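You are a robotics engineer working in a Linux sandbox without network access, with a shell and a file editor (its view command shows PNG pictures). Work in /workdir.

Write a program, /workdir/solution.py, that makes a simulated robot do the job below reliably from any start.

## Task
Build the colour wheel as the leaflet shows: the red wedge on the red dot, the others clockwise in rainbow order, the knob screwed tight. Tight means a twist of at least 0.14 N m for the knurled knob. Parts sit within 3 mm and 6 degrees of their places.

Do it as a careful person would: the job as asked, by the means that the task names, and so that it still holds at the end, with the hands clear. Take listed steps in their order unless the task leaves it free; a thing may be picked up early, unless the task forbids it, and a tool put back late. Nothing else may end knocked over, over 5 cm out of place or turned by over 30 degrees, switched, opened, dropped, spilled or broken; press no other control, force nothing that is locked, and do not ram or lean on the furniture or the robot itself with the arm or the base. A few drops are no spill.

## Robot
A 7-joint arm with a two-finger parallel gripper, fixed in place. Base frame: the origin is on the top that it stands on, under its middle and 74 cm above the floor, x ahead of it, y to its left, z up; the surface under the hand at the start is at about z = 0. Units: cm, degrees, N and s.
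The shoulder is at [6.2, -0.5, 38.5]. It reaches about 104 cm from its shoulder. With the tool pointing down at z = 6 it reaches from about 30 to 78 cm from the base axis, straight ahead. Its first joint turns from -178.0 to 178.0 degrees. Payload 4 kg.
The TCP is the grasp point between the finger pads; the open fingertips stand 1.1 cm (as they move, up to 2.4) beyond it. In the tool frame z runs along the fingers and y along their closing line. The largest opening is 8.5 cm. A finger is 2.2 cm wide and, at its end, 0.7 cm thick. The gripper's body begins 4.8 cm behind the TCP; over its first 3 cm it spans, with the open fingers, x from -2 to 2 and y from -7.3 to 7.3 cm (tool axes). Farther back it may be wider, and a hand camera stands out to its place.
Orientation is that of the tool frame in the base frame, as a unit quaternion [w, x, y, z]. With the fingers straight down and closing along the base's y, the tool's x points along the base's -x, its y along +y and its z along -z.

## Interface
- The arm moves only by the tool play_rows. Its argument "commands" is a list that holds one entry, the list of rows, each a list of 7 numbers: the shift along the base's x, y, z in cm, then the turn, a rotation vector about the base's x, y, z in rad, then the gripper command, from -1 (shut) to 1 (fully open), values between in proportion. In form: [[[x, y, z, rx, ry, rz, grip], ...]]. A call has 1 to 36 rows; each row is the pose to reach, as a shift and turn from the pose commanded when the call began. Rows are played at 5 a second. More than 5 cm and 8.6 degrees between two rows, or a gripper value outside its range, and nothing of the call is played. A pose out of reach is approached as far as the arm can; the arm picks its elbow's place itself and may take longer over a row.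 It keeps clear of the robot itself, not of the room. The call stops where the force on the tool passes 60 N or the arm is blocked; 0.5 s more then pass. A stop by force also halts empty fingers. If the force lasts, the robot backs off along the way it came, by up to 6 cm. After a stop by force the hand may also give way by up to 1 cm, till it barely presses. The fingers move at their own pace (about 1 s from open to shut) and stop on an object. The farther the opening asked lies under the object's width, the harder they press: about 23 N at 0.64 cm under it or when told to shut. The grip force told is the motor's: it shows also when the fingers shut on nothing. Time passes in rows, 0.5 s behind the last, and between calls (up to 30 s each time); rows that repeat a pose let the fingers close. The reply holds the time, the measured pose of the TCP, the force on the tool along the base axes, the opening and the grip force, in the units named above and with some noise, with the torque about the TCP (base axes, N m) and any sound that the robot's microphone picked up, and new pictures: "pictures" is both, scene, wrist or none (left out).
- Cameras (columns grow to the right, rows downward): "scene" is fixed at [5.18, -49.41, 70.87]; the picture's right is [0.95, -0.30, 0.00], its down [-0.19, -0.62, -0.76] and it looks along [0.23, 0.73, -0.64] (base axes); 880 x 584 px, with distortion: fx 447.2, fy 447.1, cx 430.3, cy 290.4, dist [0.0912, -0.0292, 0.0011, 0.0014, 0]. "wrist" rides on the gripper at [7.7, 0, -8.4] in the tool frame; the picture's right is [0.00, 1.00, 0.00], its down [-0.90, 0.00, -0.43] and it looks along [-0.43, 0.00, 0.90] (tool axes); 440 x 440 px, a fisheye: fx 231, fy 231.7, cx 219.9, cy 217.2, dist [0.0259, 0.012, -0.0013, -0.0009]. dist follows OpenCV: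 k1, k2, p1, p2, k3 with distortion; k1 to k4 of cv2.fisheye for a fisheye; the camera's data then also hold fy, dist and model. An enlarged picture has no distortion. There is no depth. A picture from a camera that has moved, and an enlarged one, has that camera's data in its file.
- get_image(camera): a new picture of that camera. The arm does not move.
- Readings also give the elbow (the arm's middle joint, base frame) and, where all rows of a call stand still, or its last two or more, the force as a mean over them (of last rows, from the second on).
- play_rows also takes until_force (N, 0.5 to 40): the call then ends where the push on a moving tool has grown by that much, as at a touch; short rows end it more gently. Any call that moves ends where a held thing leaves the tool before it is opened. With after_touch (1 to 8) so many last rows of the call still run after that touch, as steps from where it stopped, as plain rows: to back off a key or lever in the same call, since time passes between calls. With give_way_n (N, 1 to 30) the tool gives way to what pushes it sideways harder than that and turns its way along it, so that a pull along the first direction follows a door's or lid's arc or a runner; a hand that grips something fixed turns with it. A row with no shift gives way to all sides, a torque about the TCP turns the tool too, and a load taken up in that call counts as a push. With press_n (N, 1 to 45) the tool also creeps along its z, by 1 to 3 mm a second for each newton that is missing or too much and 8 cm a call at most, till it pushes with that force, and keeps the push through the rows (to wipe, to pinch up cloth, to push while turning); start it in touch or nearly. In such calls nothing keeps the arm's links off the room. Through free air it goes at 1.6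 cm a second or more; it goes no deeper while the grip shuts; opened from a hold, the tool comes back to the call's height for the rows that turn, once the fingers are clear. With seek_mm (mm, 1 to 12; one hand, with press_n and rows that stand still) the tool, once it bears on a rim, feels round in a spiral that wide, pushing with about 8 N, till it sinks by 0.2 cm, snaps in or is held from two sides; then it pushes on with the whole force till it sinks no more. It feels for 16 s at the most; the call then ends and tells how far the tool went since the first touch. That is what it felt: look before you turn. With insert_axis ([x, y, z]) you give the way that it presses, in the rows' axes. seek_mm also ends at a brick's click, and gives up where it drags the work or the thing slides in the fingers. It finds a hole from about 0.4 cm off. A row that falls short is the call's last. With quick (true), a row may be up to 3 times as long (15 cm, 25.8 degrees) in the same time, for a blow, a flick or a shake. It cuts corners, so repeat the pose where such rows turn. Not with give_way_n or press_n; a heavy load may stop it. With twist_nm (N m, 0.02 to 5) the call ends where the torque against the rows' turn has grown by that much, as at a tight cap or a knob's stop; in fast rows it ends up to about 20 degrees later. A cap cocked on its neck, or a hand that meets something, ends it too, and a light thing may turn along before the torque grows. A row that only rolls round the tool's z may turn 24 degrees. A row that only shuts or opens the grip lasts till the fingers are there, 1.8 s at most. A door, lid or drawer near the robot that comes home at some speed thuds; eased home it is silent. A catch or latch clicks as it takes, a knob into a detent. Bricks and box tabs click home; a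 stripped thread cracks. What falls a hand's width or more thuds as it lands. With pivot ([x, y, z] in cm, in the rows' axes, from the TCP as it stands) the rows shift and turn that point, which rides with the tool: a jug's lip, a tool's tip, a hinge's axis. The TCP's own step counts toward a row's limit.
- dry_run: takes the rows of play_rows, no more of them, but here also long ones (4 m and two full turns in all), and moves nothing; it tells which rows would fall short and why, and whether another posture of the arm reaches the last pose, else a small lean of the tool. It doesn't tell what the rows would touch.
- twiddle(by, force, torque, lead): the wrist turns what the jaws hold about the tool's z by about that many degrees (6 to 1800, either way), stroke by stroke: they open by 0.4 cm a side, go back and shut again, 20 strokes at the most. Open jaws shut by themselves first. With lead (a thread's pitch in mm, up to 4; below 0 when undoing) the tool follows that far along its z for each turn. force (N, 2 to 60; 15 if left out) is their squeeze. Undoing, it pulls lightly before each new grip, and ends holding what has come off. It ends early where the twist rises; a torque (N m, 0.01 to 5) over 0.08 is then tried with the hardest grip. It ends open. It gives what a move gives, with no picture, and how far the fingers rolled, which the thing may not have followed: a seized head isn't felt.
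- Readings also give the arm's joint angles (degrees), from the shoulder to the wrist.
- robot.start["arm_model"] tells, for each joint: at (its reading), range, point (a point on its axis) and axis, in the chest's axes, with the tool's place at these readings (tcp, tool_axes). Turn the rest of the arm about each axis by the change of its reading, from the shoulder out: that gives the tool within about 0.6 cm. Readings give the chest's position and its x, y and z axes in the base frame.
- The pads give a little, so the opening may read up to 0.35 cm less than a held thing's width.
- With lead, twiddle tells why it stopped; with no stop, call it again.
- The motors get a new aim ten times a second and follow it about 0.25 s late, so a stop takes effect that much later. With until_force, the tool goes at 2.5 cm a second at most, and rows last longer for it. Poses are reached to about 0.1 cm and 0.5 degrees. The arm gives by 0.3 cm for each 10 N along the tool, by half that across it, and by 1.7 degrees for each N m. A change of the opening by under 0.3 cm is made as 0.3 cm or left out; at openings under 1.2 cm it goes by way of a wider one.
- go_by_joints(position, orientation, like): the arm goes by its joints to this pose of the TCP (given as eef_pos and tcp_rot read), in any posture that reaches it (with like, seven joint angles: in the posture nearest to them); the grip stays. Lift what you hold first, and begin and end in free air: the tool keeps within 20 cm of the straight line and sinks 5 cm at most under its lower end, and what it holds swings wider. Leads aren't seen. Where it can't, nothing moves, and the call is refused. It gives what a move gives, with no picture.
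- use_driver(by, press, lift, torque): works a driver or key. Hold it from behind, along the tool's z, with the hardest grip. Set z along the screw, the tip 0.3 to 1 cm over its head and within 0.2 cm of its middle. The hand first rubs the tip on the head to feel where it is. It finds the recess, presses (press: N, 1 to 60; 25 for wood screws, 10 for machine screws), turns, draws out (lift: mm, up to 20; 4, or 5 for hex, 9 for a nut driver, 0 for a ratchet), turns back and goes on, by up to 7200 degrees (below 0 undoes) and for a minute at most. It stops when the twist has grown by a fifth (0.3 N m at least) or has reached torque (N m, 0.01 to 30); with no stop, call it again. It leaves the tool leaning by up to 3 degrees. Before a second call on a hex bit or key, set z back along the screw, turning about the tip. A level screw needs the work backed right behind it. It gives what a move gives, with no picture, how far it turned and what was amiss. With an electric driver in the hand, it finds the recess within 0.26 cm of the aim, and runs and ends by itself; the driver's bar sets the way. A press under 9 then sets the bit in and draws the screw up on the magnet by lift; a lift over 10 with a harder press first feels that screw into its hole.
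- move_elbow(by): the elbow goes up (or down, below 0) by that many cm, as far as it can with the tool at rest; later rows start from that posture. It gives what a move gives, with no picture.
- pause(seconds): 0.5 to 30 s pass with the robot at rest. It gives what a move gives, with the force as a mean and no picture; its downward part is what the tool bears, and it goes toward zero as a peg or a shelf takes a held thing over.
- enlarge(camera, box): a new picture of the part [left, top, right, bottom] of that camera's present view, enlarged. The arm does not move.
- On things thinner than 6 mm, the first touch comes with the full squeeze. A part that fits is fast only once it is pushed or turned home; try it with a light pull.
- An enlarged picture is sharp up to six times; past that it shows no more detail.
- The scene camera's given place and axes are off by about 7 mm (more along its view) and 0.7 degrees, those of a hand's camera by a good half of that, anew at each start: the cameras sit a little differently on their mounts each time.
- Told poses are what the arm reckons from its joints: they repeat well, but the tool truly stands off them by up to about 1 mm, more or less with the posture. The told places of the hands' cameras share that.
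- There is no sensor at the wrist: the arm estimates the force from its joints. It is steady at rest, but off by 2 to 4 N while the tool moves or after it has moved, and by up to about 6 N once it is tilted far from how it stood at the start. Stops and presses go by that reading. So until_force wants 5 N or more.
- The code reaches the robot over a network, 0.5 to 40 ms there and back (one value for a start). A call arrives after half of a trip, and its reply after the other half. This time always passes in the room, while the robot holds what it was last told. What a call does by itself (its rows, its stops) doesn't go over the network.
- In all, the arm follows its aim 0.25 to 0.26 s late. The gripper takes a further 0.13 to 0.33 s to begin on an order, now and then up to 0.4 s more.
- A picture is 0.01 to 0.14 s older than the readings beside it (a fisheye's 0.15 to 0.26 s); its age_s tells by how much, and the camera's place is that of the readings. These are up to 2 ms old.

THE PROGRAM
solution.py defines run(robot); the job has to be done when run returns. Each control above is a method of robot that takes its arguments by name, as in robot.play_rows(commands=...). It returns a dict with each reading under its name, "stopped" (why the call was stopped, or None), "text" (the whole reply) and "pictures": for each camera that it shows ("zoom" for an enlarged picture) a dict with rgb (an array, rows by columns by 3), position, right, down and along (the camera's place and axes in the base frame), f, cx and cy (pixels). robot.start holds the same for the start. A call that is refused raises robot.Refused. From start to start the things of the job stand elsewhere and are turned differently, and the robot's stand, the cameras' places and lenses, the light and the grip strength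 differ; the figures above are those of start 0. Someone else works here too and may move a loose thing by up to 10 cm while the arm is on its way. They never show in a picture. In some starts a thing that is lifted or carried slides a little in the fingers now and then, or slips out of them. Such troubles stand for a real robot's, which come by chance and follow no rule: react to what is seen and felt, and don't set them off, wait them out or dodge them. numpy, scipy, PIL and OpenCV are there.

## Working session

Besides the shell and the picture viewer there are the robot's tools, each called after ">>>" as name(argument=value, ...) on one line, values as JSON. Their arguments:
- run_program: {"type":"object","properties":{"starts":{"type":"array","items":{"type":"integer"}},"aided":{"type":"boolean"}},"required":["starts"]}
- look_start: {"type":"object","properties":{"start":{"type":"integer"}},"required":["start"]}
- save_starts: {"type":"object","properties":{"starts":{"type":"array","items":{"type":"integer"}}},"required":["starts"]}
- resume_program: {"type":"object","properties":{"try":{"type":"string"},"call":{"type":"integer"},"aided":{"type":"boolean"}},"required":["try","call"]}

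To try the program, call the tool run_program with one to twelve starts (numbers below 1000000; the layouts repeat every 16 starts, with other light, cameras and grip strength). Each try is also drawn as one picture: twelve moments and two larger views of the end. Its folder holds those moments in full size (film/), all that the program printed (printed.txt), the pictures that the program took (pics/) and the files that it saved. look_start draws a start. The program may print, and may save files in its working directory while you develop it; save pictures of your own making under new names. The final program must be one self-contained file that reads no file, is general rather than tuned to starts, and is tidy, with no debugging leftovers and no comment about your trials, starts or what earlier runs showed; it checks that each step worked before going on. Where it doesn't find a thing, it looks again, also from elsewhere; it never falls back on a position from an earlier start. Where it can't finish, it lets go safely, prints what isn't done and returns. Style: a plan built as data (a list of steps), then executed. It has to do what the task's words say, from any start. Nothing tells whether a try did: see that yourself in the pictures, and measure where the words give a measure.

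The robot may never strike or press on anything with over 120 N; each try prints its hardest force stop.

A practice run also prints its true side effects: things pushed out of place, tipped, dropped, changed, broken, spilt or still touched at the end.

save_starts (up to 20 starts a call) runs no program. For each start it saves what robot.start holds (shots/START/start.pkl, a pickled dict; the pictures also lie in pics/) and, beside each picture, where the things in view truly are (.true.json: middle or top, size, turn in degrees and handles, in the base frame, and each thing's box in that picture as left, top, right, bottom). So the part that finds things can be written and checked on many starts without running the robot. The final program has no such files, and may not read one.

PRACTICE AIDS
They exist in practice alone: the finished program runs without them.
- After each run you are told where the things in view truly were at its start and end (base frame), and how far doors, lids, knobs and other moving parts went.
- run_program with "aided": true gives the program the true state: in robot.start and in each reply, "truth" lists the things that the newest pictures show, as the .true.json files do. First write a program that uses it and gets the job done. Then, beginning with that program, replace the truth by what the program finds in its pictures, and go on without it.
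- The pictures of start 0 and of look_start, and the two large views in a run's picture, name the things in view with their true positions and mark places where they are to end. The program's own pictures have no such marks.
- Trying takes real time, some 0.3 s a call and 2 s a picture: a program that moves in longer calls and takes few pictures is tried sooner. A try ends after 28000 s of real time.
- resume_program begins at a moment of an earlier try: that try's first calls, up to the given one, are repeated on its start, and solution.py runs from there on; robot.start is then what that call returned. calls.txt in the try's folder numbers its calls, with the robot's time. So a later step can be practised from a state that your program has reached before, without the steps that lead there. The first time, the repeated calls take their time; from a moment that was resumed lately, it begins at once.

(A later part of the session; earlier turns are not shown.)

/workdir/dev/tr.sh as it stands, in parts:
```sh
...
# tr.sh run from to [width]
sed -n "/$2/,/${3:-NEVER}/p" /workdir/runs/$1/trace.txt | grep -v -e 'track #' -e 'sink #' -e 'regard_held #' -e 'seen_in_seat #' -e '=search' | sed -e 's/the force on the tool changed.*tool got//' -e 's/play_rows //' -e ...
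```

>>> run_program(starts=[304,305,306,307,308,309,310,312,313,314,316,317], aided=true)

```text
start 304: the program ran to its end; ended at 1175 s after 486 calls; force stops 0; side effects: none; picture: runs/026_start304/film.png
truly, at the start (base frame, cm): spindle stand middle [49.0, 17.3, 4.6], turned -54.0 degrees; brass bush middle [72.3, 43.6, 1.3], turned 49.0 degrees; pocket wheel middle [73.3, 24.3, 2.5], turned -84.0 degrees; red wedge middle [37.6, -16.4, 2.2], turned -132.0 degrees; orange wedge middle [45.8, -4.1, 2.2], turned -131.0 degrees; yellow wedge middle [45.0, -20.5, 1.7], turned 44.0 degrees; green wedge middle [38.3, 5.9, 1.9], turned 170.0 degrees; teal wedge middle [39.6, -25.9, 1.7], turned 116.0 degrees; blue wedge middle [27.4, -11.4, 2.2], turned -144.0 degrees; purple wedge middle [35.9, -9.3, 2.2], turned -132.0 degrees; knurled knob middle [56.5, 28.8, 2.2], turned 142.0 degrees; wheel board middle [70.4, 27.0, 0.6], turned -134.0 degrees
truly, at the end (base frame, cm): spindle stand middle [50.5, 17.2, 4.6], turned -54.0 degrees; pocket wheel middle [50.6, 17.2, 6.8], turned -147.0 degrees; red wedge middle [53.3, 12.9, 6.9], turned -147.0 degrees; orange wedge middle [48.9, 12.4, 6.9], turned 161.0 degrees; yellow wedge middle [45.8, 15.4, 6.9], turned 109.0 degrees; green wedge middle [46.2, 20.0, 6.9], turned 58.0 degrees; teal wedge middle [49.9, 22.3, 6.9], turned 7.0 degrees; blue wedge middle [54.2, 20.8, 6.9], turned -45.0 degrees; purple wedge middle [55.7, 16.7, 6.9], turned -96.0 degrees; knurled knob middle [50.5, 17.2, 9.2], turned 146.0 degrees; wheel board middle [70.4, 27.0, 0.6], turned -134.0 degrees; wedge board middle [35.9, -9.3, 0.6], turned -135.0 degrees; colour wheel leaflet middle [72.3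, -9.6, 13.3], turned -137.0 degrees
Could not check the wedges again yet: the fingers closed badly at the yellow
The colour wheel is built and its knob is tight.

start 305: the program ran to its end; ended at 994 s after 421 calls; force stops 0; side effects: none; picture: runs/026_start305/film.png
truly, at the start (base frame, cm): spindle stand middle [37.2, 35.7, 4.6], turned -134.0 degrees; pocket wheel middle [11.2, 35.9, 2.5], turned 50.0 degrees; red wedge middle [68.7, 36.4, 2.2], turned 8.0 degrees; orange wedge middle [51.9, 29.7, 2.2], turned -34.0 degrees; yellow wedge middle [57.0, 43.2, 2.2], turned -53.0 degrees; green wedge middle [57.9, 20.0, 2.2], turned 178.0 degrees; teal wedge middle [69.8, 43.3, 2.2], turned -4.0 degrees; blue wedge middle [68.7, 27.4, 2.2], turned -9.0 degrees; purple wedge middle [61.2, 31.9, 2.2], turned 3.0 degrees; knurled knob middle [15.2, 23.1, 2.2], turned 0.0 degrees; colour wheel leaflet middle [35.2, 58.5, 13.3], turned 0.0 degrees; wedge board middle [61.2, 32.0, 0.6], turned 0.0 degrees; wheel board middle [11.2, 31.9, 0.6], turned 0.0 degrees
truly, at the end (base frame, cm): spindle stand middle [37.2, 35.7, 4.6], turned -137.0 degrees; pocket wheel middle [37.2, 35.7, 6.8], turned 26.0 degrees; red wedge middle [35.0, 40.3, 6.9], turned 26.0 degrees; orange wedge middle [39.4, 40.4, 6.9], turned -25.0 degrees; yellow wedge middle [42.3, 36.9, 6.9], turned -77.0 degrees; green wedge middle [41.3, 32.6, 6.9], turned -128.0 degrees; teal wedge middle [37.3, 30.6, 6.9], turned -179.0 degrees; blue wedge middle [33.2, 32.5, 6.9], turned 129.0 degrees; purple wedge middle [32.2, 36.8, 6.9], turned 78.0 degrees; knurled knob middle [37.2, 35.7, 9.2], turned -63.0 degrees; colour wheel leaflet middle [35.2, 58.5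, 13.3], turned 0.0 degrees; wheel board middle [11.2, 31.9, 0.6], turned 0.0 degrees; wedge board middle [61.2, 32.0, 0.6], turned 0.0 degrees
The colour wheel is built and its knob is tight.

start 306: the program ran to its end; ended at 1298 s after 531 calls; force stops 0; side effects: none; picture: runs/026_start306/film.png
truly, at the start (base frame, cm): spindle stand middle [32.6, -36.9, 4.6], turned -80.0 degrees; brass bush middle [16.8, -6.3, 1.3], turned 0.0 degrees; pocket wheel middle [38.9, -15.5, 2.5], turned 95.0 degrees; red wedge middle [36.4, -68.7, 2.2], turned -82.0 degrees; orange wedge middle [27.2, -49.2, 2.1], turned -32.0 degrees; yellow wedge middle [46.2, -70.6, 1.8], turned -121.0 degrees; green wedge middle [18.0, -50.4, 1.9], turned 41.0 degrees; teal wedge middle [41.9, -49.0, 2.0], turned 30.0 degrees; blue wedge middle [27.4, -68.7, 2.2], turned -99.0 degrees; purple wedge middle [27.9, -59.3, 2.2], turned -20.0 degrees; knurled knob middle [26.4, -11.9, 2.2], turned 137.0 degrees; wedge board middle [32.0, -61.2, 0.6], turned -90.0 degrees; colour wheel leaflet middle [58.5, -35.2, 13.3], turned -90.0 degrees
truly, at the end (base frame, cm): spindle stand middle [32.6, -36.9, 4.6], turned -80.0 degrees; pocket wheel middle [32.6, -36.9, 6.8], turned 27.0 degrees; red wedge middle [30.3, -32.3, 6.9], turned 27.0 degrees; orange wedge middle [34.7, -32.2, 6.9], turned -24.0 degrees; yellow wedge middle [37.6, -35.7, 6.9], turned -75.0 degrees; green wedge middle [36.7, -40.0, 6.9], turned -127.0 degrees; teal wedge middle [32.7, -42.0, 6.9], turned -179.0 degrees; blue wedge middle [28.6, -40.2, 6.9], turned 130.0 degrees; purple wedge middle [27.6, -35.8, 6.9], turned 78.0 degrees; knurled knob middle [32.6, -36.9, 9.2], turned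 81.0 degrees; colour wheel leaflet middle [58.5, -35.2, 13.3], turned -90.0 degrees; wedge board middle [32.0, -61.2, 0.6], turned -90.0 degrees; wheel board middle [31.9, -11.2, 0.6], turned -90.0 degrees
Could not put the bush on the spindle yet: the fingers closed badly at the bush
Could not put the teal wedge in its pocket yet: the teal sits too badly in the fingers to be fitted
The colour wheel is built and its knob is tight.

start 307: the program ran to its end; ended at 1219 s after 494 calls; force stops 0; side effects: none; picture: runs/026_start307/film.png
truly, at the start (base frame, cm): spindle stand middle [28.0, -34.2, 4.6], turned 82.0 degrees; brass bush middle [14.9, -3.5, 1.3], turned 3.0 degrees; pocket wheel middle [36.9, -8.7, 2.5], turned 92.0 degrees; red wedge middle [36.5, -68.7, 2.2], turned -82.0 degrees; orange wedge middle [24.4, -61.1, 2.2], turned -165.0 degrees; yellow wedge middle [44.8, -68.7, 2.2], turned 87.0 degrees; green wedge middle [16.6, -51.3, 1.0], turned 79.0 degrees; teal wedge middle [36.5, -53.7, 2.2], turned -80.0 degrees; blue wedge middle [27.5, -68.7, 2.2], turned -99.0 degrees; purple wedge middle [31.9, -61.2, 2.2], turned -87.0 degrees; knurled knob middle [22.9, -19.4, 2.2], turned -4.0 degrees; wheel board middle [32.6, -10.3, 0.6], turned -92.0 degrees; colour wheel leaflet middle [58.0, -37.6, 13.3], turned -92.0 degrees
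truly, at the end (base frame, cm): spindle stand middle [28.0, -34.2, 4.6], turned 82.0 degrees; pocket wheel middle [28.1, -34.3, 6.8], turned 30.0 degrees; red wedge middle [25.5, -29.8, 6.9], turned 30.0 degrees; orange wedge middle [30.0, -29.5, 6.9], turned -21.0 degrees; yellow wedge middle [33.0, -32.8, 6.9], turned -73.0 degrees; green wedge middle [32.4, -37.1, 6.9], turned -124.0 degrees; teal wedge middle [28.4, -39.4, 6.9], turned -176.0 degrees; blue wedge middle [24.3, -37.8, 6.9], turned 133.0 degrees; purple wedge middle [23.0, -33.4, 6.9], turned 81.0 degrees; knurled knob middle [28.0, -34.2, 9.2], turned -2.0 degrees; wheel board middle [32.6, -10.3, 0.6], turned -92.0 degrees; colour wheel leaflet middle [58.0, -37.6, 13.3], turned -92.0 degrees; wedge board middle [32.0, -61.2, 0.6], turned -90.0 degrees
Could not put the bush on the spindle yet: the fingers met something at the bush
Could not put the red wedge in its pocket yet: the fingers met something at the red
Could not put the red wedge in its pocket yet: the red is no longer where it was
The colour wheel is built and its knob is tight.

start 308: the program ran to its end; ended at 1132 s after 466 calls; force stops 0; side effects: none; picture: runs/026_start308/film.png
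truly, at the start (base frame, cm): spindle stand middle [45.7, 14.2, 4.6], turned 36.0 degrees; brass bush middle [75.4, 39.5, 1.3], turned 107.0 degrees; pocket wheel middle [74.0, 21.0, 2.5], turned -117.0 degrees; red wedge middle [33.8, -17.8, 2.2], turned -127.0 degrees; orange wedge middle [40.5, 0.4, 2.2], turned 65.0 degrees; yellow wedge middle [44.1, -17.0, 2.2], turned -15.0 degrees; green wedge middle [32.3, 8.1, 1.6], turned 178.0 degrees; teal wedge middle [47.0, -6.1, 2.2], turned 116.0 degrees; blue wedge middle [27.4, -11.4, 2.2], turned -144.0 degrees; purple wedge middle [38.0, -9.4, 2.2], turned 35.0 degrees; knurled knob middle [59.3, 34.3, 1.2], turned -22.0 degrees; wheel board middle [71.2, 26.1, 0.6], turned -135.0 degrees
truly, at the end (base frame, cm): spindle stand middle [45.7, 14.2, 4.6], turned 35.0 degrees; pocket wheel middle [45.7, 14.2, 6.8], turned -61.0 degrees; red wedge middle [50.3, 16.7, 6.9], turned -61.0 degrees; orange wedge middle [50.4, 12.2, 6.9], turned -113.0 degrees; yellow wedge middle [47.2, 9.3, 6.9], turned -164.0 degrees; green wedge middle [42.8, 10.0, 6.9], turned 145.0 degrees; teal wedge middle [40.6, 13.9, 6.9], turned 93.0 degrees; blue wedge middle [42.3, 18.1, 6.9], turned 41.0 degrees; purple wedge middle [46.6, 19.3, 6.9], turned -9.0 degrees; knurled knob middle [45.7, 14.2, 9.2], turned -22.0 degrees; wedge board middle [35.9, -9.3, 0.6], turned -135.0 degrees; colour wheel leaflet middle [73.4, -9.4, 13.3], turned -135.0 degrees; wheel board middle [71.2, 26.1, 0.6], turned -135.0 degrees
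Could not put the wheel on the spindle yet: the part slipped from the fingers
Could not put the orange wedge in its pocket yet: the part slipped from the fingers
The colour wheel is built and its knob is tight.

start 309: the program ran to its end; ended at 1292 s after 525 calls; force stops 0; side effects: none; picture: runs/026_start309/film.png
truly, at the start (base frame, cm): spindle stand middle [47.4, 17.0, 4.6], turned 104.0 degrees; brass bush middle [64.1, 41.6, 1.0], turned 44.0 degrees; pocket wheel middle [72.7, 21.5, 2.5], turned 48.0 degrees; red wedge middle [34.3, -18.9, 2.2], turned -9.0 degrees; orange wedge middle [43.5, 0.4, 1.9], turned -51.0 degrees; yellow wedge middle [40.1, -25.8, 1.8], turned 147.0 degrees; green wedge middle [29.8, 0.3, 2.2], turned -123.0 degrees; teal wedge middle [50.1, -5.2, 1.8], turned -65.0 degrees; blue wedge middle [27.4, -11.4, 2.2], turned -144.0 degrees; purple wedge middle [35.9, -9.3, 2.2], turned -132.0 degrees; knurled knob middle [62.1, 33.2, 2.2], turned -58.0 degrees; wedge board middle [35.9, -9.3, 0.6], turned -135.0 degrees; colour wheel leaflet middle [74.7, -7.1, 13.3], turned -133.0 degrees
truly, at the end (base frame, cm): spindle stand middle [47.4, 17.0, 4.6], turned 102.0 degrees; pocket wheel middle [47.4, 17.0, 6.8], turned 57.0 degrees; red wedge middle [43.0, 19.8, 6.9], turned 58.0 degrees; orange wedge middle [46.9, 22.1, 6.9], turned -173.0 degrees; yellow wedge middle [51.0, 20.7, 6.9], turned -45.0 degrees; green wedge middle [52.5, 16.5, 6.9], turned -97.0 degrees; teal wedge middle [50.1, 12.7, 6.9], turned -148.0 degrees; blue wedge middle [45.6, 12.2, 6.9], turned 161.0 degrees; purple wedge middle [42.6, 15.4, 6.9], turned 109.0 degrees; knurled knob middle [47.4, 17.0, 9.2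], turned -118.0 degrees; wedge board middle [35.9, -9.3, 0.6], turned -135.0 degrees; wheel board middle [72.4, 27.3, 0.6], turned -138.0 degrees; colour wheel leaflet middle [74.7, -7.1, 13.3], turned -133.0 degrees
Could not put the orange wedge in its pocket yet: the part slipped from the fingers
Could not put the orange wedge in its pocket yet: the fingers closed badly at the orange
Could not put the yellow wedge in its pocket yet: the part slipped from the fingers
The colour wheel is built and its knob is tight.

start 310: the program ran to its end; ended at 1110 s after 450 calls; force stops 0; side effects: none; picture: runs/026_start310/film.png
truly, at the start (base frame, cm): spindle stand middle [50.0, 12.4, 4.6], turned 56.0 degrees; brass bush middle [66.3, 38.5, 2.5], turned -21.0 degrees; pocket wheel middle [75.0, 28.6, 2.5], turned 57.0 degrees; red wedge middle [33.8, -17.8, 2.2], turned -127.0 degrees; orange wedge middle [39.8, -0.2, 2.2], turned 152.0 degrees; yellow wedge middle [44.8, -16.3, 2.2], turned -101.0 degrees; green wedge middle [31.9, 2.1, 2.2], turned 41.0 degrees; teal wedge middle [47.3, -7.2, 2.2], turned -58.0 degrees; blue wedge middle [27.4, -11.4, 2.2], turned -144.0 degrees; purple wedge middle [36.5, -7.8, 2.2], turned 114.0 degrees; knurled knob middle [57.8, 28.9, 2.2], turned 18.0 degrees; wedge board middle [35.9, -9.3, 0.6], turned -135.0 degrees; wheel board middle [71.6, 26.6, 0.6], turned -134.0 degrees; colour wheel leaflet middle [73.2, -9.2, 13.3], turned -135.0 degrees
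truly, at the end (base frame, cm): spindle stand middle [50.0, 12.4, 4.6], turned 56.0 degrees; pocket wheel middle [50.0, 12.4, 6.8], turned 0.0 degrees; red wedge middle [50.1, 17.6, 6.9], turned 0.0 degrees; orange wedge middle [54.1, 15.6, 6.9], turned -52.0 degrees; yellow wedge middle [55.0, 11.2, 6.9], turned -102.0 degrees; green wedge middle [52.3, 7.8, 6.9], turned -155.0 degrees; teal wedge middle [47.8, 7.8, 6.9], turned 154.0 degrees; blue wedge middle [45.1, 11.3, 6.9], turned 103.0 degrees; purple wedge middle [46.0, 15.7, 6.9], turned 52.0 degrees; knurled knob middle [50.0, 12.4, 9.2], turned 18.0 degrees; wedge board middle [35.9, -9.3, 0.6], turned -135.0 degrees; wheel board middle [71.6, 26.6, 0.6], turned -134.0 degrees; colour wheel leaflet middle [73.2, -9.2, 13.3], turned -135.0 degrees
Could not put the yellow wedge in its pocket yet: the yellow sits too badly in the fingers to be fitted
Could not check the wedges yet: not in its pocket at first: green
The colour wheel is built and its knob is tight.

start 312: the program ran to its end; ended at 1085 s after 448 calls; force stops 0; side effects: none; picture: runs/026_start312/film.png
truly, at the start (base frame, cm): spindle stand middle [44.5, -33.9, 4.6], turned 79.0 degrees; brass bush middle [79.1, -18.3, 1.3], turned -96.0 degrees; pocket wheel middle [73.0, -34.8, 2.5], turned -7.0 degrees; red wedge middle [11.3, -36.5, 2.2], turned -172.0 degrees; orange wedge middle [28.8, -21.3, 2.2], turned -38.0 degrees; yellow wedge middle [10.7, -46.4, 1.8], turned 99.0 degrees; green wedge middle [18.7, -20.9, 2.2], turned -3.0 degrees; teal wedge middle [18.7, -44.4, 2.2], turned -77.0 degrees; blue wedge middle [11.3, -27.5, 2.2], turned 171.0 degrees; purple wedge middle [18.8, -31.9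, 2.2], turned -177.0 degrees; knurled knob middle [61.8, -20.2, 2.2], turned 175.0 degrees; wedge board middle [18.8, -32.0, 0.6], turned 180.0 degrees; colour wheel leaflet middle [44.8, -58.5, 13.3], turned 180.0 degrees
truly, at the end (base frame, cm): spindle stand middle [44.5, -33.8, 4.6], turned 79.0 degrees; pocket wheel middle [44.6, -33.8, 6.8], turned 29.0 degrees; red wedge middle [42.1, -29.3, 6.9], turned 29.0 degrees; orange wedge middle [46.6, -29.1, 6.9], turned -22.0 degrees; yellow wedge middle [49.5, -32.4, 6.9], turned -74.0 degrees; green wedge middle [48.8, -36.8, 6.9], turned -125.0 degrees; teal wedge middle [44.9, -38.9, 6.9], turned -177.0 degrees; blue wedge middle [40.7, -37.2, 6.9], turned 131.0 degrees; purple wedge middle [39.5, -32.9, 6.9], turned 80.0 degrees; knurled knob middle [44.5, -33.8, 9.2], turned 133.0 degrees; wedge board middle [18.8, -32.0, 0.6], turned -180.0 degrees; colour wheel leaflet middle [44.8, -58.5, 13.3], turned 180.0 degrees; wheel board middle [68.8, -31.9, 0.6], turned -180.0 degrees
Could not put the green wedge in its pocket yet: the fingers closed badly at the green
The colour wheel is built and its knob is tight.

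start 313: the program ran to its end; ended at 1002 s after 412 calls; force stops 0; side effects: none; picture: runs/026_start313/film.png
truly, at the start (base frame, cm): spindle stand middle [43.4, -25.8, 4.6], turned 96.0 degrees; brass bush middle [77.4, -15.3, 1.3], turned 171.0 degrees; pocket wheel middle [73.8, -37.6, 2.5], turned -88.0 degrees; red wedge middle [13.3, -39.1, 2.2], turned 8.0 degrees; orange wedge middle [27.9, -25.9, 2.2], turned -4.0 degrees; yellow wedge middle [25.2, -44.1, 2.2], turned 19.0 degrees; green wedge middle [24.9, -19.6, 2.2], turned -176.0 degrees; teal wedge middle [26.3, -36.5, 2.2], turned -170.0 degrees; blue wedge middle [11.3, -27.5, 2.2], turned 171.0 degrees; purple wedge middle [18.8, -31.9, 2.2], turned -177.0 degrees; knurled knob middle [67.8, -21.3, 2.2], turned 2.0 degrees; colour wheel leaflet middle [44.8, -58.5, 13.3], turned 180.0 degrees; wedge board middle [18.8, -32.0, 0.6], turned 180.0 degrees
truly, at the end (base frame, cm): spindle stand middle [43.4, -25.9, 4.6], turned 96.0 degrees; pocket wheel middle [43.4, -25.9, 6.8], turned -60.0 degrees; red wedge middle [47.9, -23.3, 6.9], turned -60.0 degrees; orange wedge middle [48.2, -27.8, 6.9], turned -111.0 degrees; yellow wedge middle [44.8, -30.9, 6.9], turned -164.0 degrees; green wedge middle [40.4, -30.2, 6.9], turned 145.0 degrees; teal wedge middle [38.3, -26.3, 6.9], turned 94.0 degrees; blue wedge middle [39.9, -22.2, 6.9], turned 43.0 degrees; purple wedge middle [44.2, -20.8, 6.9], turned -8.0 degrees; knurled knob middle [43.4, -25.9, 9.2], turned 35.0 degrees; wedge board middle [18.8, -32.0, 0.6], turned -180.0 degrees; wheel board middle [70.1, -32.6, 0.6], turned -180.0 degrees; colour wheel leaflet middle [44.8, -58.5, 13.3], turned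 180.0 degrees
The colour wheel is built and its knob is tight.

start 314: the program ran to its end; ended at 1164 s after 483 calls; force stops 0; side effects: none; picture: runs/026_start314/film.png
truly, at the start (base frame, cm): spindle stand middle [39.4, -25.8, 4.6], turned 151.0 degrees; brass bush middle [64.0, -15.5, 1.3], turned 6.0 degrees; pocket wheel middle [66.8, -35.7, 2.5], turned 75.0 degrees; red wedge middle [6.3, -36.4, 2.2], turned -172.0 degrees; orange wedge middle [24.9, -27.8, 2.2], turned -18.0 degrees; yellow wedge middle [13.8, -40.7, 2.2], turned -176.0 degrees; green wedge middle [13.8, -23.1, 2.2], turned 175.0 degrees; teal wedge middle [21.7, -39.5, 2.2], turned -24.0 degrees; blue wedge middle [6.3, -27.4, 2.2], turned 171.0 degrees; purple wedge middle [13.8, -31.9, 2.2], turned -177.0 degrees; knurled knob middle [62.6, -21.4, 2.2], turned -135.0 degrees; wheel board middle [63.8, -31.9, 0.6], turned -180.0 degrees
truly, at the end (base frame, cm): spindle stand middle [39.5, -25.9, 4.6], turned 151.0 degrees; pocket wheel middle [39.5, -25.9, 6.8], turned 1.0 degrees; red wedge middle [39.5, -20.8, 6.9], turned 1.0 degrees; orange wedge middle [43.5, -22.6, 6.9], turned -50.0 degrees; yellow wedge middle [44.6, -26.9, 6.9], turned -102.0 degrees; green wedge middle [41.8, -30.4, 6.9], turned -153.0 degrees; teal wedge middle [37.3, -30.6, 6.9], turned 155.0 degrees; blue wedge middle [34.5, -27.1, 6.9], turned 102.0 degrees; purple wedge middle [35.4, -22.7, 6.9], turned 53.0 degrees; knurled knob middle [39.5, -25.9, 9.2], turned -131.0 degrees; wedge board middle [13.8, -32.0, 0.6], turned -180.0 degrees; wheel board middle [63.8, -31.9, 0.6], turned -180.0 degrees; colour wheel leaflet middle [39.8, -58.5, 13.3], turned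 -180.0 degrees
Could not put the wheel on the spindle yet: the part slipped from the fingers
Could not put the teal wedge in its pocket yet: the part slipped from the fingers
The colour wheel is built and its knob is tight.

start 316: the program ran to its end; ended at 1104 s after 451 calls; force stops 0; side effects: none; picture: runs/026_start316/film.png
truly, at the start (base frame, cm): spindle stand middle [54.2, 10.5, 4.6], turned -110.0 degrees; brass bush middle [64.4, 39.8, 1.3], turned 32.0 degrees; pocket wheel middle [72.7, 19.4, 2.5], turned -35.0 degrees; red wedge middle [33.8, -17.8, 2.2], turned -127.0 degrees; orange wedge middle [39.4, 2.1, 2.2], turned 47.0 degrees; yellow wedge middle [42.8, -22.7, 1.8], turned 144.0 degrees; green wedge middle [29.7, -3.1, 2.2], turned -140.0 degrees; teal wedge middle [44.4, -7.2, 2.2], turned -125.0 degrees; blue wedge middle [27.4, -11.4, 2.2], turned -144.0 degrees; purple wedge middle [35.9, -9.3, 2.2], turned -132.0 degrees; knurled knob middle [57.2, 29.2, 2.2], turned 94.0 degrees; colour wheel leaflet middle [72.2, -10.1, 13.3], turned -135.0 degrees; wedge board middle [35.9, -9.3, 0.6], turned -135.0 degrees; wheel board middle [71.2, 26.1, 0.6], turned -135.0 degrees
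truly, at the end (base frame, cm): spindle stand middle [54.2, 10.5, 4.6], turned -110.0 degrees; pocket wheel middle [54.2, 10.5, 6.8], turned -31.0 degrees; red wedge middle [56.9, 14.9, 6.9], turned -31.0 degrees; orange wedge middle [59.3, 11.1, 6.9], turned -83.0 degrees; yellow wedge middle [57.9, 6.9, 6.9], turned -134.0 degrees; green wedge middle [53.7, 5.4, 6.9], turned 174.0 degrees; teal wedge middle [49.9, 7.7, 6.9], turned 123.0 degrees; blue wedge middle [49.3, 12.1, 6.9], turned 72.0 degrees; purple wedge middle [52.4, 15.3, 6.9], turned 21.0 degrees; knurled knob middle [54.2, 10.5, 9.2], turned 94.0 degrees; wedge board middle [35.9, -9.3, 0.6], turned -135.0 degrees; wheel board middle [71.2, 26.1, 0.6], turned -135.0 degrees; colour wheel leaflet middle [72.2, -10.1, 13.3], turned -135.0 degrees
Could not put the bush on the spindle yet: the fingers closed badly at the bush
The colour wheel is built and its knob is tight.

start 317: the program ran to its end; ended at 1152 s after 485 calls; force stops 0; side effects: none; picture: runs/026_start317/film.png
truly, at the start (base frame, cm): spindle stand middle [32.1, 49.5, 4.6], turned 89.0 degrees; brass bush middle [19.0, 80.4, 2.5], turned -81.0 degrees; pocket wheel middle [35.9, 73.8, 2.5], turned -40.0 degrees; red wedge middle [36.5, 16.3, 2.2], turned -82.0 degrees; orange wedge middle [18.1, 33.0, 1.8], turned 91.0 degrees; yellow wedge middle [44.2, 23.1, 2.2], turned 157.0 degrees; green wedge middle [28.0, 34.8, 2.2], turned -69.0 degrees; teal wedge middle [41.4, 33.1, 2.2], turned -135.0 degrees; blue wedge middle [27.5, 16.3, 2.2], turned -99.0 degrees; purple wedge middle [32.0, 23.8, 2.2], turned -87.0 degrees; knurled knob middle [17.1, 67.3, 1.6], turned -90.0 degrees; colour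 wheel leaflet middle [58.2, 51.7, 13.3], turned -91.0 degrees; wedge board middle [32.0, 23.8, 0.6], turned -90.0 degrees; wheel board middle [31.9, 73.8, 0.6], turned -90.0 degrees
truly, at the end (base frame, cm): spindle stand middle [32.1, 49.5, 4.6], turned 89.0 degrees; pocket wheel middle [32.1, 49.5, 6.8], turned -62.0 degrees; red wedge middle [36.7, 51.9, 6.9], turned -61.0 degrees; orange wedge middle [36.8, 47.5, 6.9], turned -114.0 degrees; yellow wedge middle [33.4, 44.6, 6.9], turned -165.0 degrees; green wedge middle [29.0, 45.4, 6.9], turned 144.0 degrees; teal wedge middle [26.9, 49.3, 6.9], turned 93.0 degrees; blue wedge middle [28.7, 53.5, 6.9], turned 42.0 degrees; purple wedge middle [33.1, 54.6, 6.9], turned -11.0 degrees; knurled knob middle [32.1, 49.5, 9.2], turned 108.0 degrees; wedge board middle [32.0, 23.8, 0.6], turned -90.0 degrees; colour wheel leaflet middle [58.2, 51.7, 13.3], turned -91.0 degrees; wheel board middle [31.9, 73.8, 0.6], turned -90.0 degrees
Could not put the knob on the spindle yet: the wheel is no longer where it was
The colour wheel is built and its knob is tight.
```

```bash
cd /workdir/dev; sed -n '/STEP check the wedges again/,$p' ../runs/026_start304/trace.txt | grep -v -e 'seen_in_seat #' -e 'track #' | cut -c1-150 | grep -v 'seat True' | head -40; echo; sed -n '/STEP check the wedges/,/STEP put the knob/p' ../runs/026_start310/trace.txt | grep -B2 'seat False' | cut -c1-150; for r in 306 307 312 316 309; do echo == $r; grep -B7 '!! the fingers' ../runs/026_start$r/trace.txt | grep -v -e 'track #' -e '=search' -e examine| sed -e 's/the force on the tool changed.*tool got//' | cut -c1-170; done
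```

```text
  1102  STEP check the wedges again #449
  1102  examine #449 wheel [48.94 17.3   5.59]
  1109   =identify wheel v[85, 86] m0.61 [48.94 17.21  5.59] t0.2 y-61.7 err[-0.07 -0.09  0.09] T0 dy0.3 
  1109    =search v[85, 86] m0.67 d[-0.  0.  0.] r[-0.04 -0.02  0.01] 
  1109   =track [48.93 17.21  5.6 ] t0.2 y-61.7 err[-0.07 -0.09  0.1 ] T0 dy0.3 
  1109   =search v[85, 86] m0.56 d[-0.01 -0.01  0.33] r[-2.44  0.9  -0.52] 
  1109  =seen_in_seat False err[-0.03 -0.12  0.11] T0 dy1.3 
  1109   =search v[85, 86] m0.57 d[0.04 0.05 0.23] r[ 0.33 -0.08  0.08] 
  1109   =search v[85, 86] m0.59 d[ 0.15 -0.06  0.29] r[-0.06 -0.78  0.2 ] 
  1109  =seen_in_seat False err[-0.13 -0.06  0.08] T0 dy0.5 
  1109   =search v[85, 86] m0.61 d[ 0.07 -0.09  0.27] r[-0.72 -0.24  0.42] 
  1109   =search v[85, 86] m0.54 d[ 0.04 -0.12  0.31] r[-0.85  0.38  1.22] 
  1109   =search v[85, 86] m0.53 d[-0.02 -0.03  0.18] r[-0.15  0.84  0.99] 
  1109   =search v[85, 86] m0.54 d[-0.03 -0.05  0.52] r[-0.09 -0.41 -0.42] 
  1109  examine #453 wheel [48.93 17.21  5.6 ]
  1120   =identify wheel v[87, 88] m0.58 [48.99 17.27  5.63] t0.3 y-61.8 err[-0.   -0.03  0.13] T0 dy0.2 
  1120    =search v[87, 88] m0.65 d[ 0.  0. -0.] r[ 0.06 -0.02 -0.  ] 
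  1120   =track [48.99 17.27  5.62] t0.3 y-61.8 err[-0.   -0.03  0.12] T0 dy0.2 
  1120   =search v[87, 88] m0.66 d[-0.01  0.06  0.18] r[ 0.01  0.05 -1.21] 
  1120  examine #457 wheel [48.99 17.27  5.62]
  1127   =identify wheel v[89, 90] m0.60 [48.98 17.23  5.64] t0.3 y-61.7 err[-0.03 -0.07  0.14] T0 dy0.3 
  1127    =search v[89, 90] m0.67 d[-0.  0.  0.] r[-0.04  0.    0.01] 
  1127   =track [48.98 17.23  5.64] t0.3 y-61.7 err[-0.03 -0.07  0.14] T0 dy0.3 
  1127   =search v[89, 90] m0.60 d[ 0.15 -0.07  0.27] r[ 0.04 -0.76  0.23] 
  1127  =seen_in_seat False err[-0.09 -0.04  0.13] T0 dy0.4 
  1127  overlook #461 [43.97 15.84  2.2 ]
  1134  =identify yellow v[91, 92] m0.00 [43.09 17.88  2.8 ] t0.0 y0.0 err[-1.01  1.98 -4.1 ] T0 dy165.0 
  1134  =identify yellow v[91, 92] m0.00 [43.25 14.58  2.67] t7.6 y-2.8 err[-0.85 -1.32 -4.23] T0 dy162.2 
  1134  examine #465 yellow [43.97 15.84  6.98]
  1143   =identify yellow v[93, 94] m0.67 [44.01 15.82  7.32] t1.8 y-164.4 err[-0.09 -0.08  0.42] T0 dy0.6 
  1143  =choose_grasp yellow goals1 z7.0 none 
  1143  =choose_grasp yellow goals24 z1.0 c11.2+1.7 w4.3 o5.4 pitch36 roll10 tilt39 q[ 57.  47.   0. 106.  43.  55.  18.] 
  1143  pick #469 yellow
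  1150    =search v[95] m0.61 d[-0.14  0.45 -0.04] r[ 2.36  0.22 -0.07] 
  1150   =track [43.87 16.28  7.28] t0.7 y-164.4 err[-0.23  0.38  0.38] T0 dy0.6 
  1167   !! the fingers closed badly at the yellow
  1167  recover #481 
  1167  STEP check the wedges again #481
  1167  examine #481 wheel [48.98 17.23  5.64]
  1175   =identify wheel v[96, 97] m0.57 [50.48 17.13  5.63] t0.5 y-57.2 err[-0.12 -0.07  0.13] T0 dy-0.2 

   720  seen_in_seat #341 green
   720   =search v[77, 78] m0.57 d[0.03 0.04 0.22] r[ 0.01 -0.85 -0.46] 
   720  =seen_in_seat False err[-0.04  0.05  0.16] T0 dy0.1 
== 306
    88   =identify bush v[13, 14] m0.63 [16.87 -6.33  1.35] t0.3 y-1.7 err[ 0.07 -0.03  0.05] T0 dy0.0 
    88  =choose_grasp bush goals12 z4.3 c3.1+7.0 w2.0 o3.8 pitch28 roll0 tilt28 q[-53.  46. -45. 127.  34.  54. 144.] (4s)
    88  pick #31 bush
    98   =track [16.83 -6.33  1.26] t0.1 y-1.7 err[ 0.03 -0.03 -0.04] T0 dy0.0 
   118   !! the fingers closed badly at the bush
== 307
    83   =identify bush v[13, 14] m0.71 [14.93 -3.45  1.3 ] t0.3 y-2.7 err[ 0.03  0.05 -0.  ] T0 dy0.0 
    83  =choose_grasp bush goals12 z4.3 c3.1+7.0 w2.0 o3.8 pitch28 roll0 tilt28 q[-51.  39. -30. 132.  20.  43. -29.] (4s)
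    83  pick #33 bush
    96   =track [14.83 -3.48  1.3 ] t0.4 y-2.7 err[-0.07  0.02  0.  ] T0 dy0.0 
   108   #42 play_rows {'until_force': 7} -> stopped in row 11: the arm was blocked (forearm on something outside); the commanded pose is now the measured one | p [16.12 
   113   !! the fingers met something at the bush
--
   314   =identify red v[36, 37] m0.70 [ 36.5  -68.67   2.24] t0.0 y7.8 err[0.   0.03 0.04] T0 dy-0.2 
   314  =choose_grasp red goals1 z6.9 c0.7+0.1 w4.3 o6.1 pitch7 roll0 tilt7 q[-65.  70.   0.  34.   2.  70. -18.] 
   314  pick #137 red
   319   =track [ 36.52 -68.59   2.19] t0.2 y7.7 err[ 0.02  0.11 -0.01] T0 dy-0.3 
   328   #146 play_rows {'until_force': 7} -> stopped in row 11:  | p [ 36.57 -68.43   5.1 ] F [0.4, -0.4, 2.6] w 6.12 q [-65.  80.   1.  27.   0.  66. -17.]  {}
   332   !! the fingers met something at the red
== 312
   407   =identify green v[44, 45] m0.55 [ 18.78 -20.91   2.4 ] t0.2 y87.0 err[ 0.08 -0.01  0.2 ] T0 dy-0.0 
   407  =choose_grasp green goals1 z7.1 c1.4+1.4 w4.3 o6.1 pitch14 roll0 tilt14 q[-43.  31.   0. 130.  17.  31.  24.] 
   407  pick #194 green
   414   =track [ 18.69 -20.88   2.28] t0.6 y87.1 err[-0.01  0.02  0.08] T0 dy0.1 
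   432   !! the fingers closed badly at the green
== 316
    80   =identify bush v[13, 14] m0.65 [64.34 39.86  1.38] t0.3 y3.1 err[-0.06  0.06  0.08] T0 dy0.0 
    80  =choose_grasp bush goals12 z4.3 c0.0+0.9 w2.0 o3.8 pitch0 roll0 tilt0 q[ 34.  71.   0.  30.  -0.  79. -76.] 
    80  pick #32 bush
    85   =track [64.33 39.91  1.26] t0.2 y3.2 err[-0.07  0.11 -0.04] T0 dy0.0 
   104   !! the fingers closed badly at the bush
== 309
   332   =identify orange v[39, 40] m0.68 [48.37  6.57  2.28] t89.9 y-25.9 err[ 0.07 -0.03  0.18] T90 dy-87.9 
   332  =choose_grasp orange goals1 z6.9 none (4s)
   332  =choose_grasp orange goals24 z1.0 c9.0+8.6 w5.33 o7.1 pitch55 roll0 tilt40 q[ 12.  68.  60.  96. -80.  99. -51.] 
   332  pick #156 orange
   350   =track [48.23  6.54  2.24] t89.8 y-30.3 err[-0.07 -0.06  0.14] T90 dy-92.3 
   370   !! the fingers closed badly at the orange
```

```bash
cd /workdir/dev; wc -l p*.py; cat p8_plan.py
```

```text
  412 p1_core.py
   83 p2_view.py
  161 p3_parts.py
  223 p4_fit.py
  233 p5_spot.py
  184 p6_scout.py
  409 p7_hands.py
  124 p8_plan.py
 1829 total


# ---------------------------------------------------------------- the job

class Job:
    """The steps of the job. Each raises Trouble unless it has checked that it worked."""

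    def __init__(self, robot):
        self.arm = Arm(robot)
        self.scout = Scout(self.arm)
        self.hand = Hand(self.arm, self.scout)
        self.disturbed = False

    @property
    def bench(self):
        return self.scout.bench

    def map_bench(self):
        self.scout.map_bench()

    def calibrate(self):
        self.scout.calibrate()

    def survey(self, area, names):
        self.scout.survey(area, names)

    def confirm(self, name, views):
        """Whether the part is in its seat; keeps the list of fitted parts in step with that."""
        if name in self.bench.fitted:
            self.bench.fitted.remove(name)
        if self.scout.seen_in_seat(name, views):
            self.bench.fitted.append(name)
        return name in self.bench.fitted

    def take(self, name):
        """Picks the part up so that it can go into its seat. If need be, it is first set down for a better
        grasp, or pushed out of a tight spot."""
        bench, hand = self.bench, self.hand
        for _ in range(4):
            self.scout.find(name)
            near = self.arm.joints
            if plan := choose_grasp(bench, name, seats(bench, name), near, hand.failed):
                hand.pick(name, *plan)
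                return
            plans = (choose_grasp(bench, name, rests(bench, name, tilt), near, hand.failed) for tilt in REST_TILTS)
            if plan := next(filter(None, plans), None):
                hand.pick(name, *plan)
                hand.set_down()
            else:
                hand.shove(name, *choose_shove(bench, name, near))
        raise Trouble(f"no grasp was found for the {name}")

    def fit(self, name):
        scout = self.scout
        if self.disturbed:
            if self.confirm(name, scout.find(SEATS[name].base)):
                return
            scout.survey_around(name)
        self.take(name)
        self.hand.insert()
        self.arm.grip(WIDEST)
        if name in COLOURS:
            self.bench.fitted.append(name)
            views = [scout.picture_of("wheel")]
            scout.track("wheel", views)
        else:
            views = [scout.picture_of(name)]
        if not self.confirm(name, views):
            raise Trouble(f"the {name} is not seen in its seat")

    def inspect(self):
        """Looks at the wedges from two sides, and fits again any that is not in its pocket."""
        views = self.scout.find("wheel")
        if amiss := [colour for colour in COLOURS if not self.confirm(colour, views)]:
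            self.disturbed = True
            for colour in amiss:
                self.fit(colour)
            raise Trouble(f"not in its pocket at first: {', '.join(amiss)}")

    def screw(self):
        if self.disturbed:
            self.fit("knob")
        self.hand.screw_knob()
        if not self.confirm("knob", self.scout.find("wheel")) or self.bench.travel_left("knob") > 0.3:
            raise Trouble("the knob is not down on the hub")

    def recover(self):
        self.disturbed = True
        if self.bench is not None:
            self.hand.clear()


Step = namedtuple("Step", "goal action arguments", defaults=[()])
PLAN = [
    Step("find the boards", Job.map_bench),
    Step("find the stand", Job.calibrate),
    Step("find the wedges", Job.survey, (WEDGE_AREA, ("wedge board", "tub", *COLOURS))),
    Step("find the wheel, bush and knob", Job.survey, (WHEEL_AREA, ("wheel board", "wheel", "bush", "knob"))),
    Step("put the bush on the spindle", Job.fit, ("bush",)),
    Step("put the wheel on the spindle", Job.fit, ("wheel",)),
    *[Step(f"put the {colour} wedge in its pocket", Job.fit, (colour,)) for colour in COLOURS],
    Step("check the wedges", Job.inspect),
    Step("put the knob on the spindle", Job.fit, ("knob",)),
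    Step("screw the knob tight", Job.screw),
    Step("check the wedges again", Job.inspect),
]
ATTEMPTS = 12


def run(robot):
    job = Job(robot)
    for number, step in enumerate(PLAN):
        for _ in range(ATTEMPTS):
            try:
                step.action(job, *step.arguments)
                job.disturbed = False
                break
            except (Trouble, robot.Refused) as trouble:
                print(f"Could not {step.goal} yet: {trouble}")
                job.recover()
        else:
            print("Not done:", "; ".join(step.goal for step in PLAN[number:]))
            return
    print("The colour wheel is built and its knob is tight.")
```

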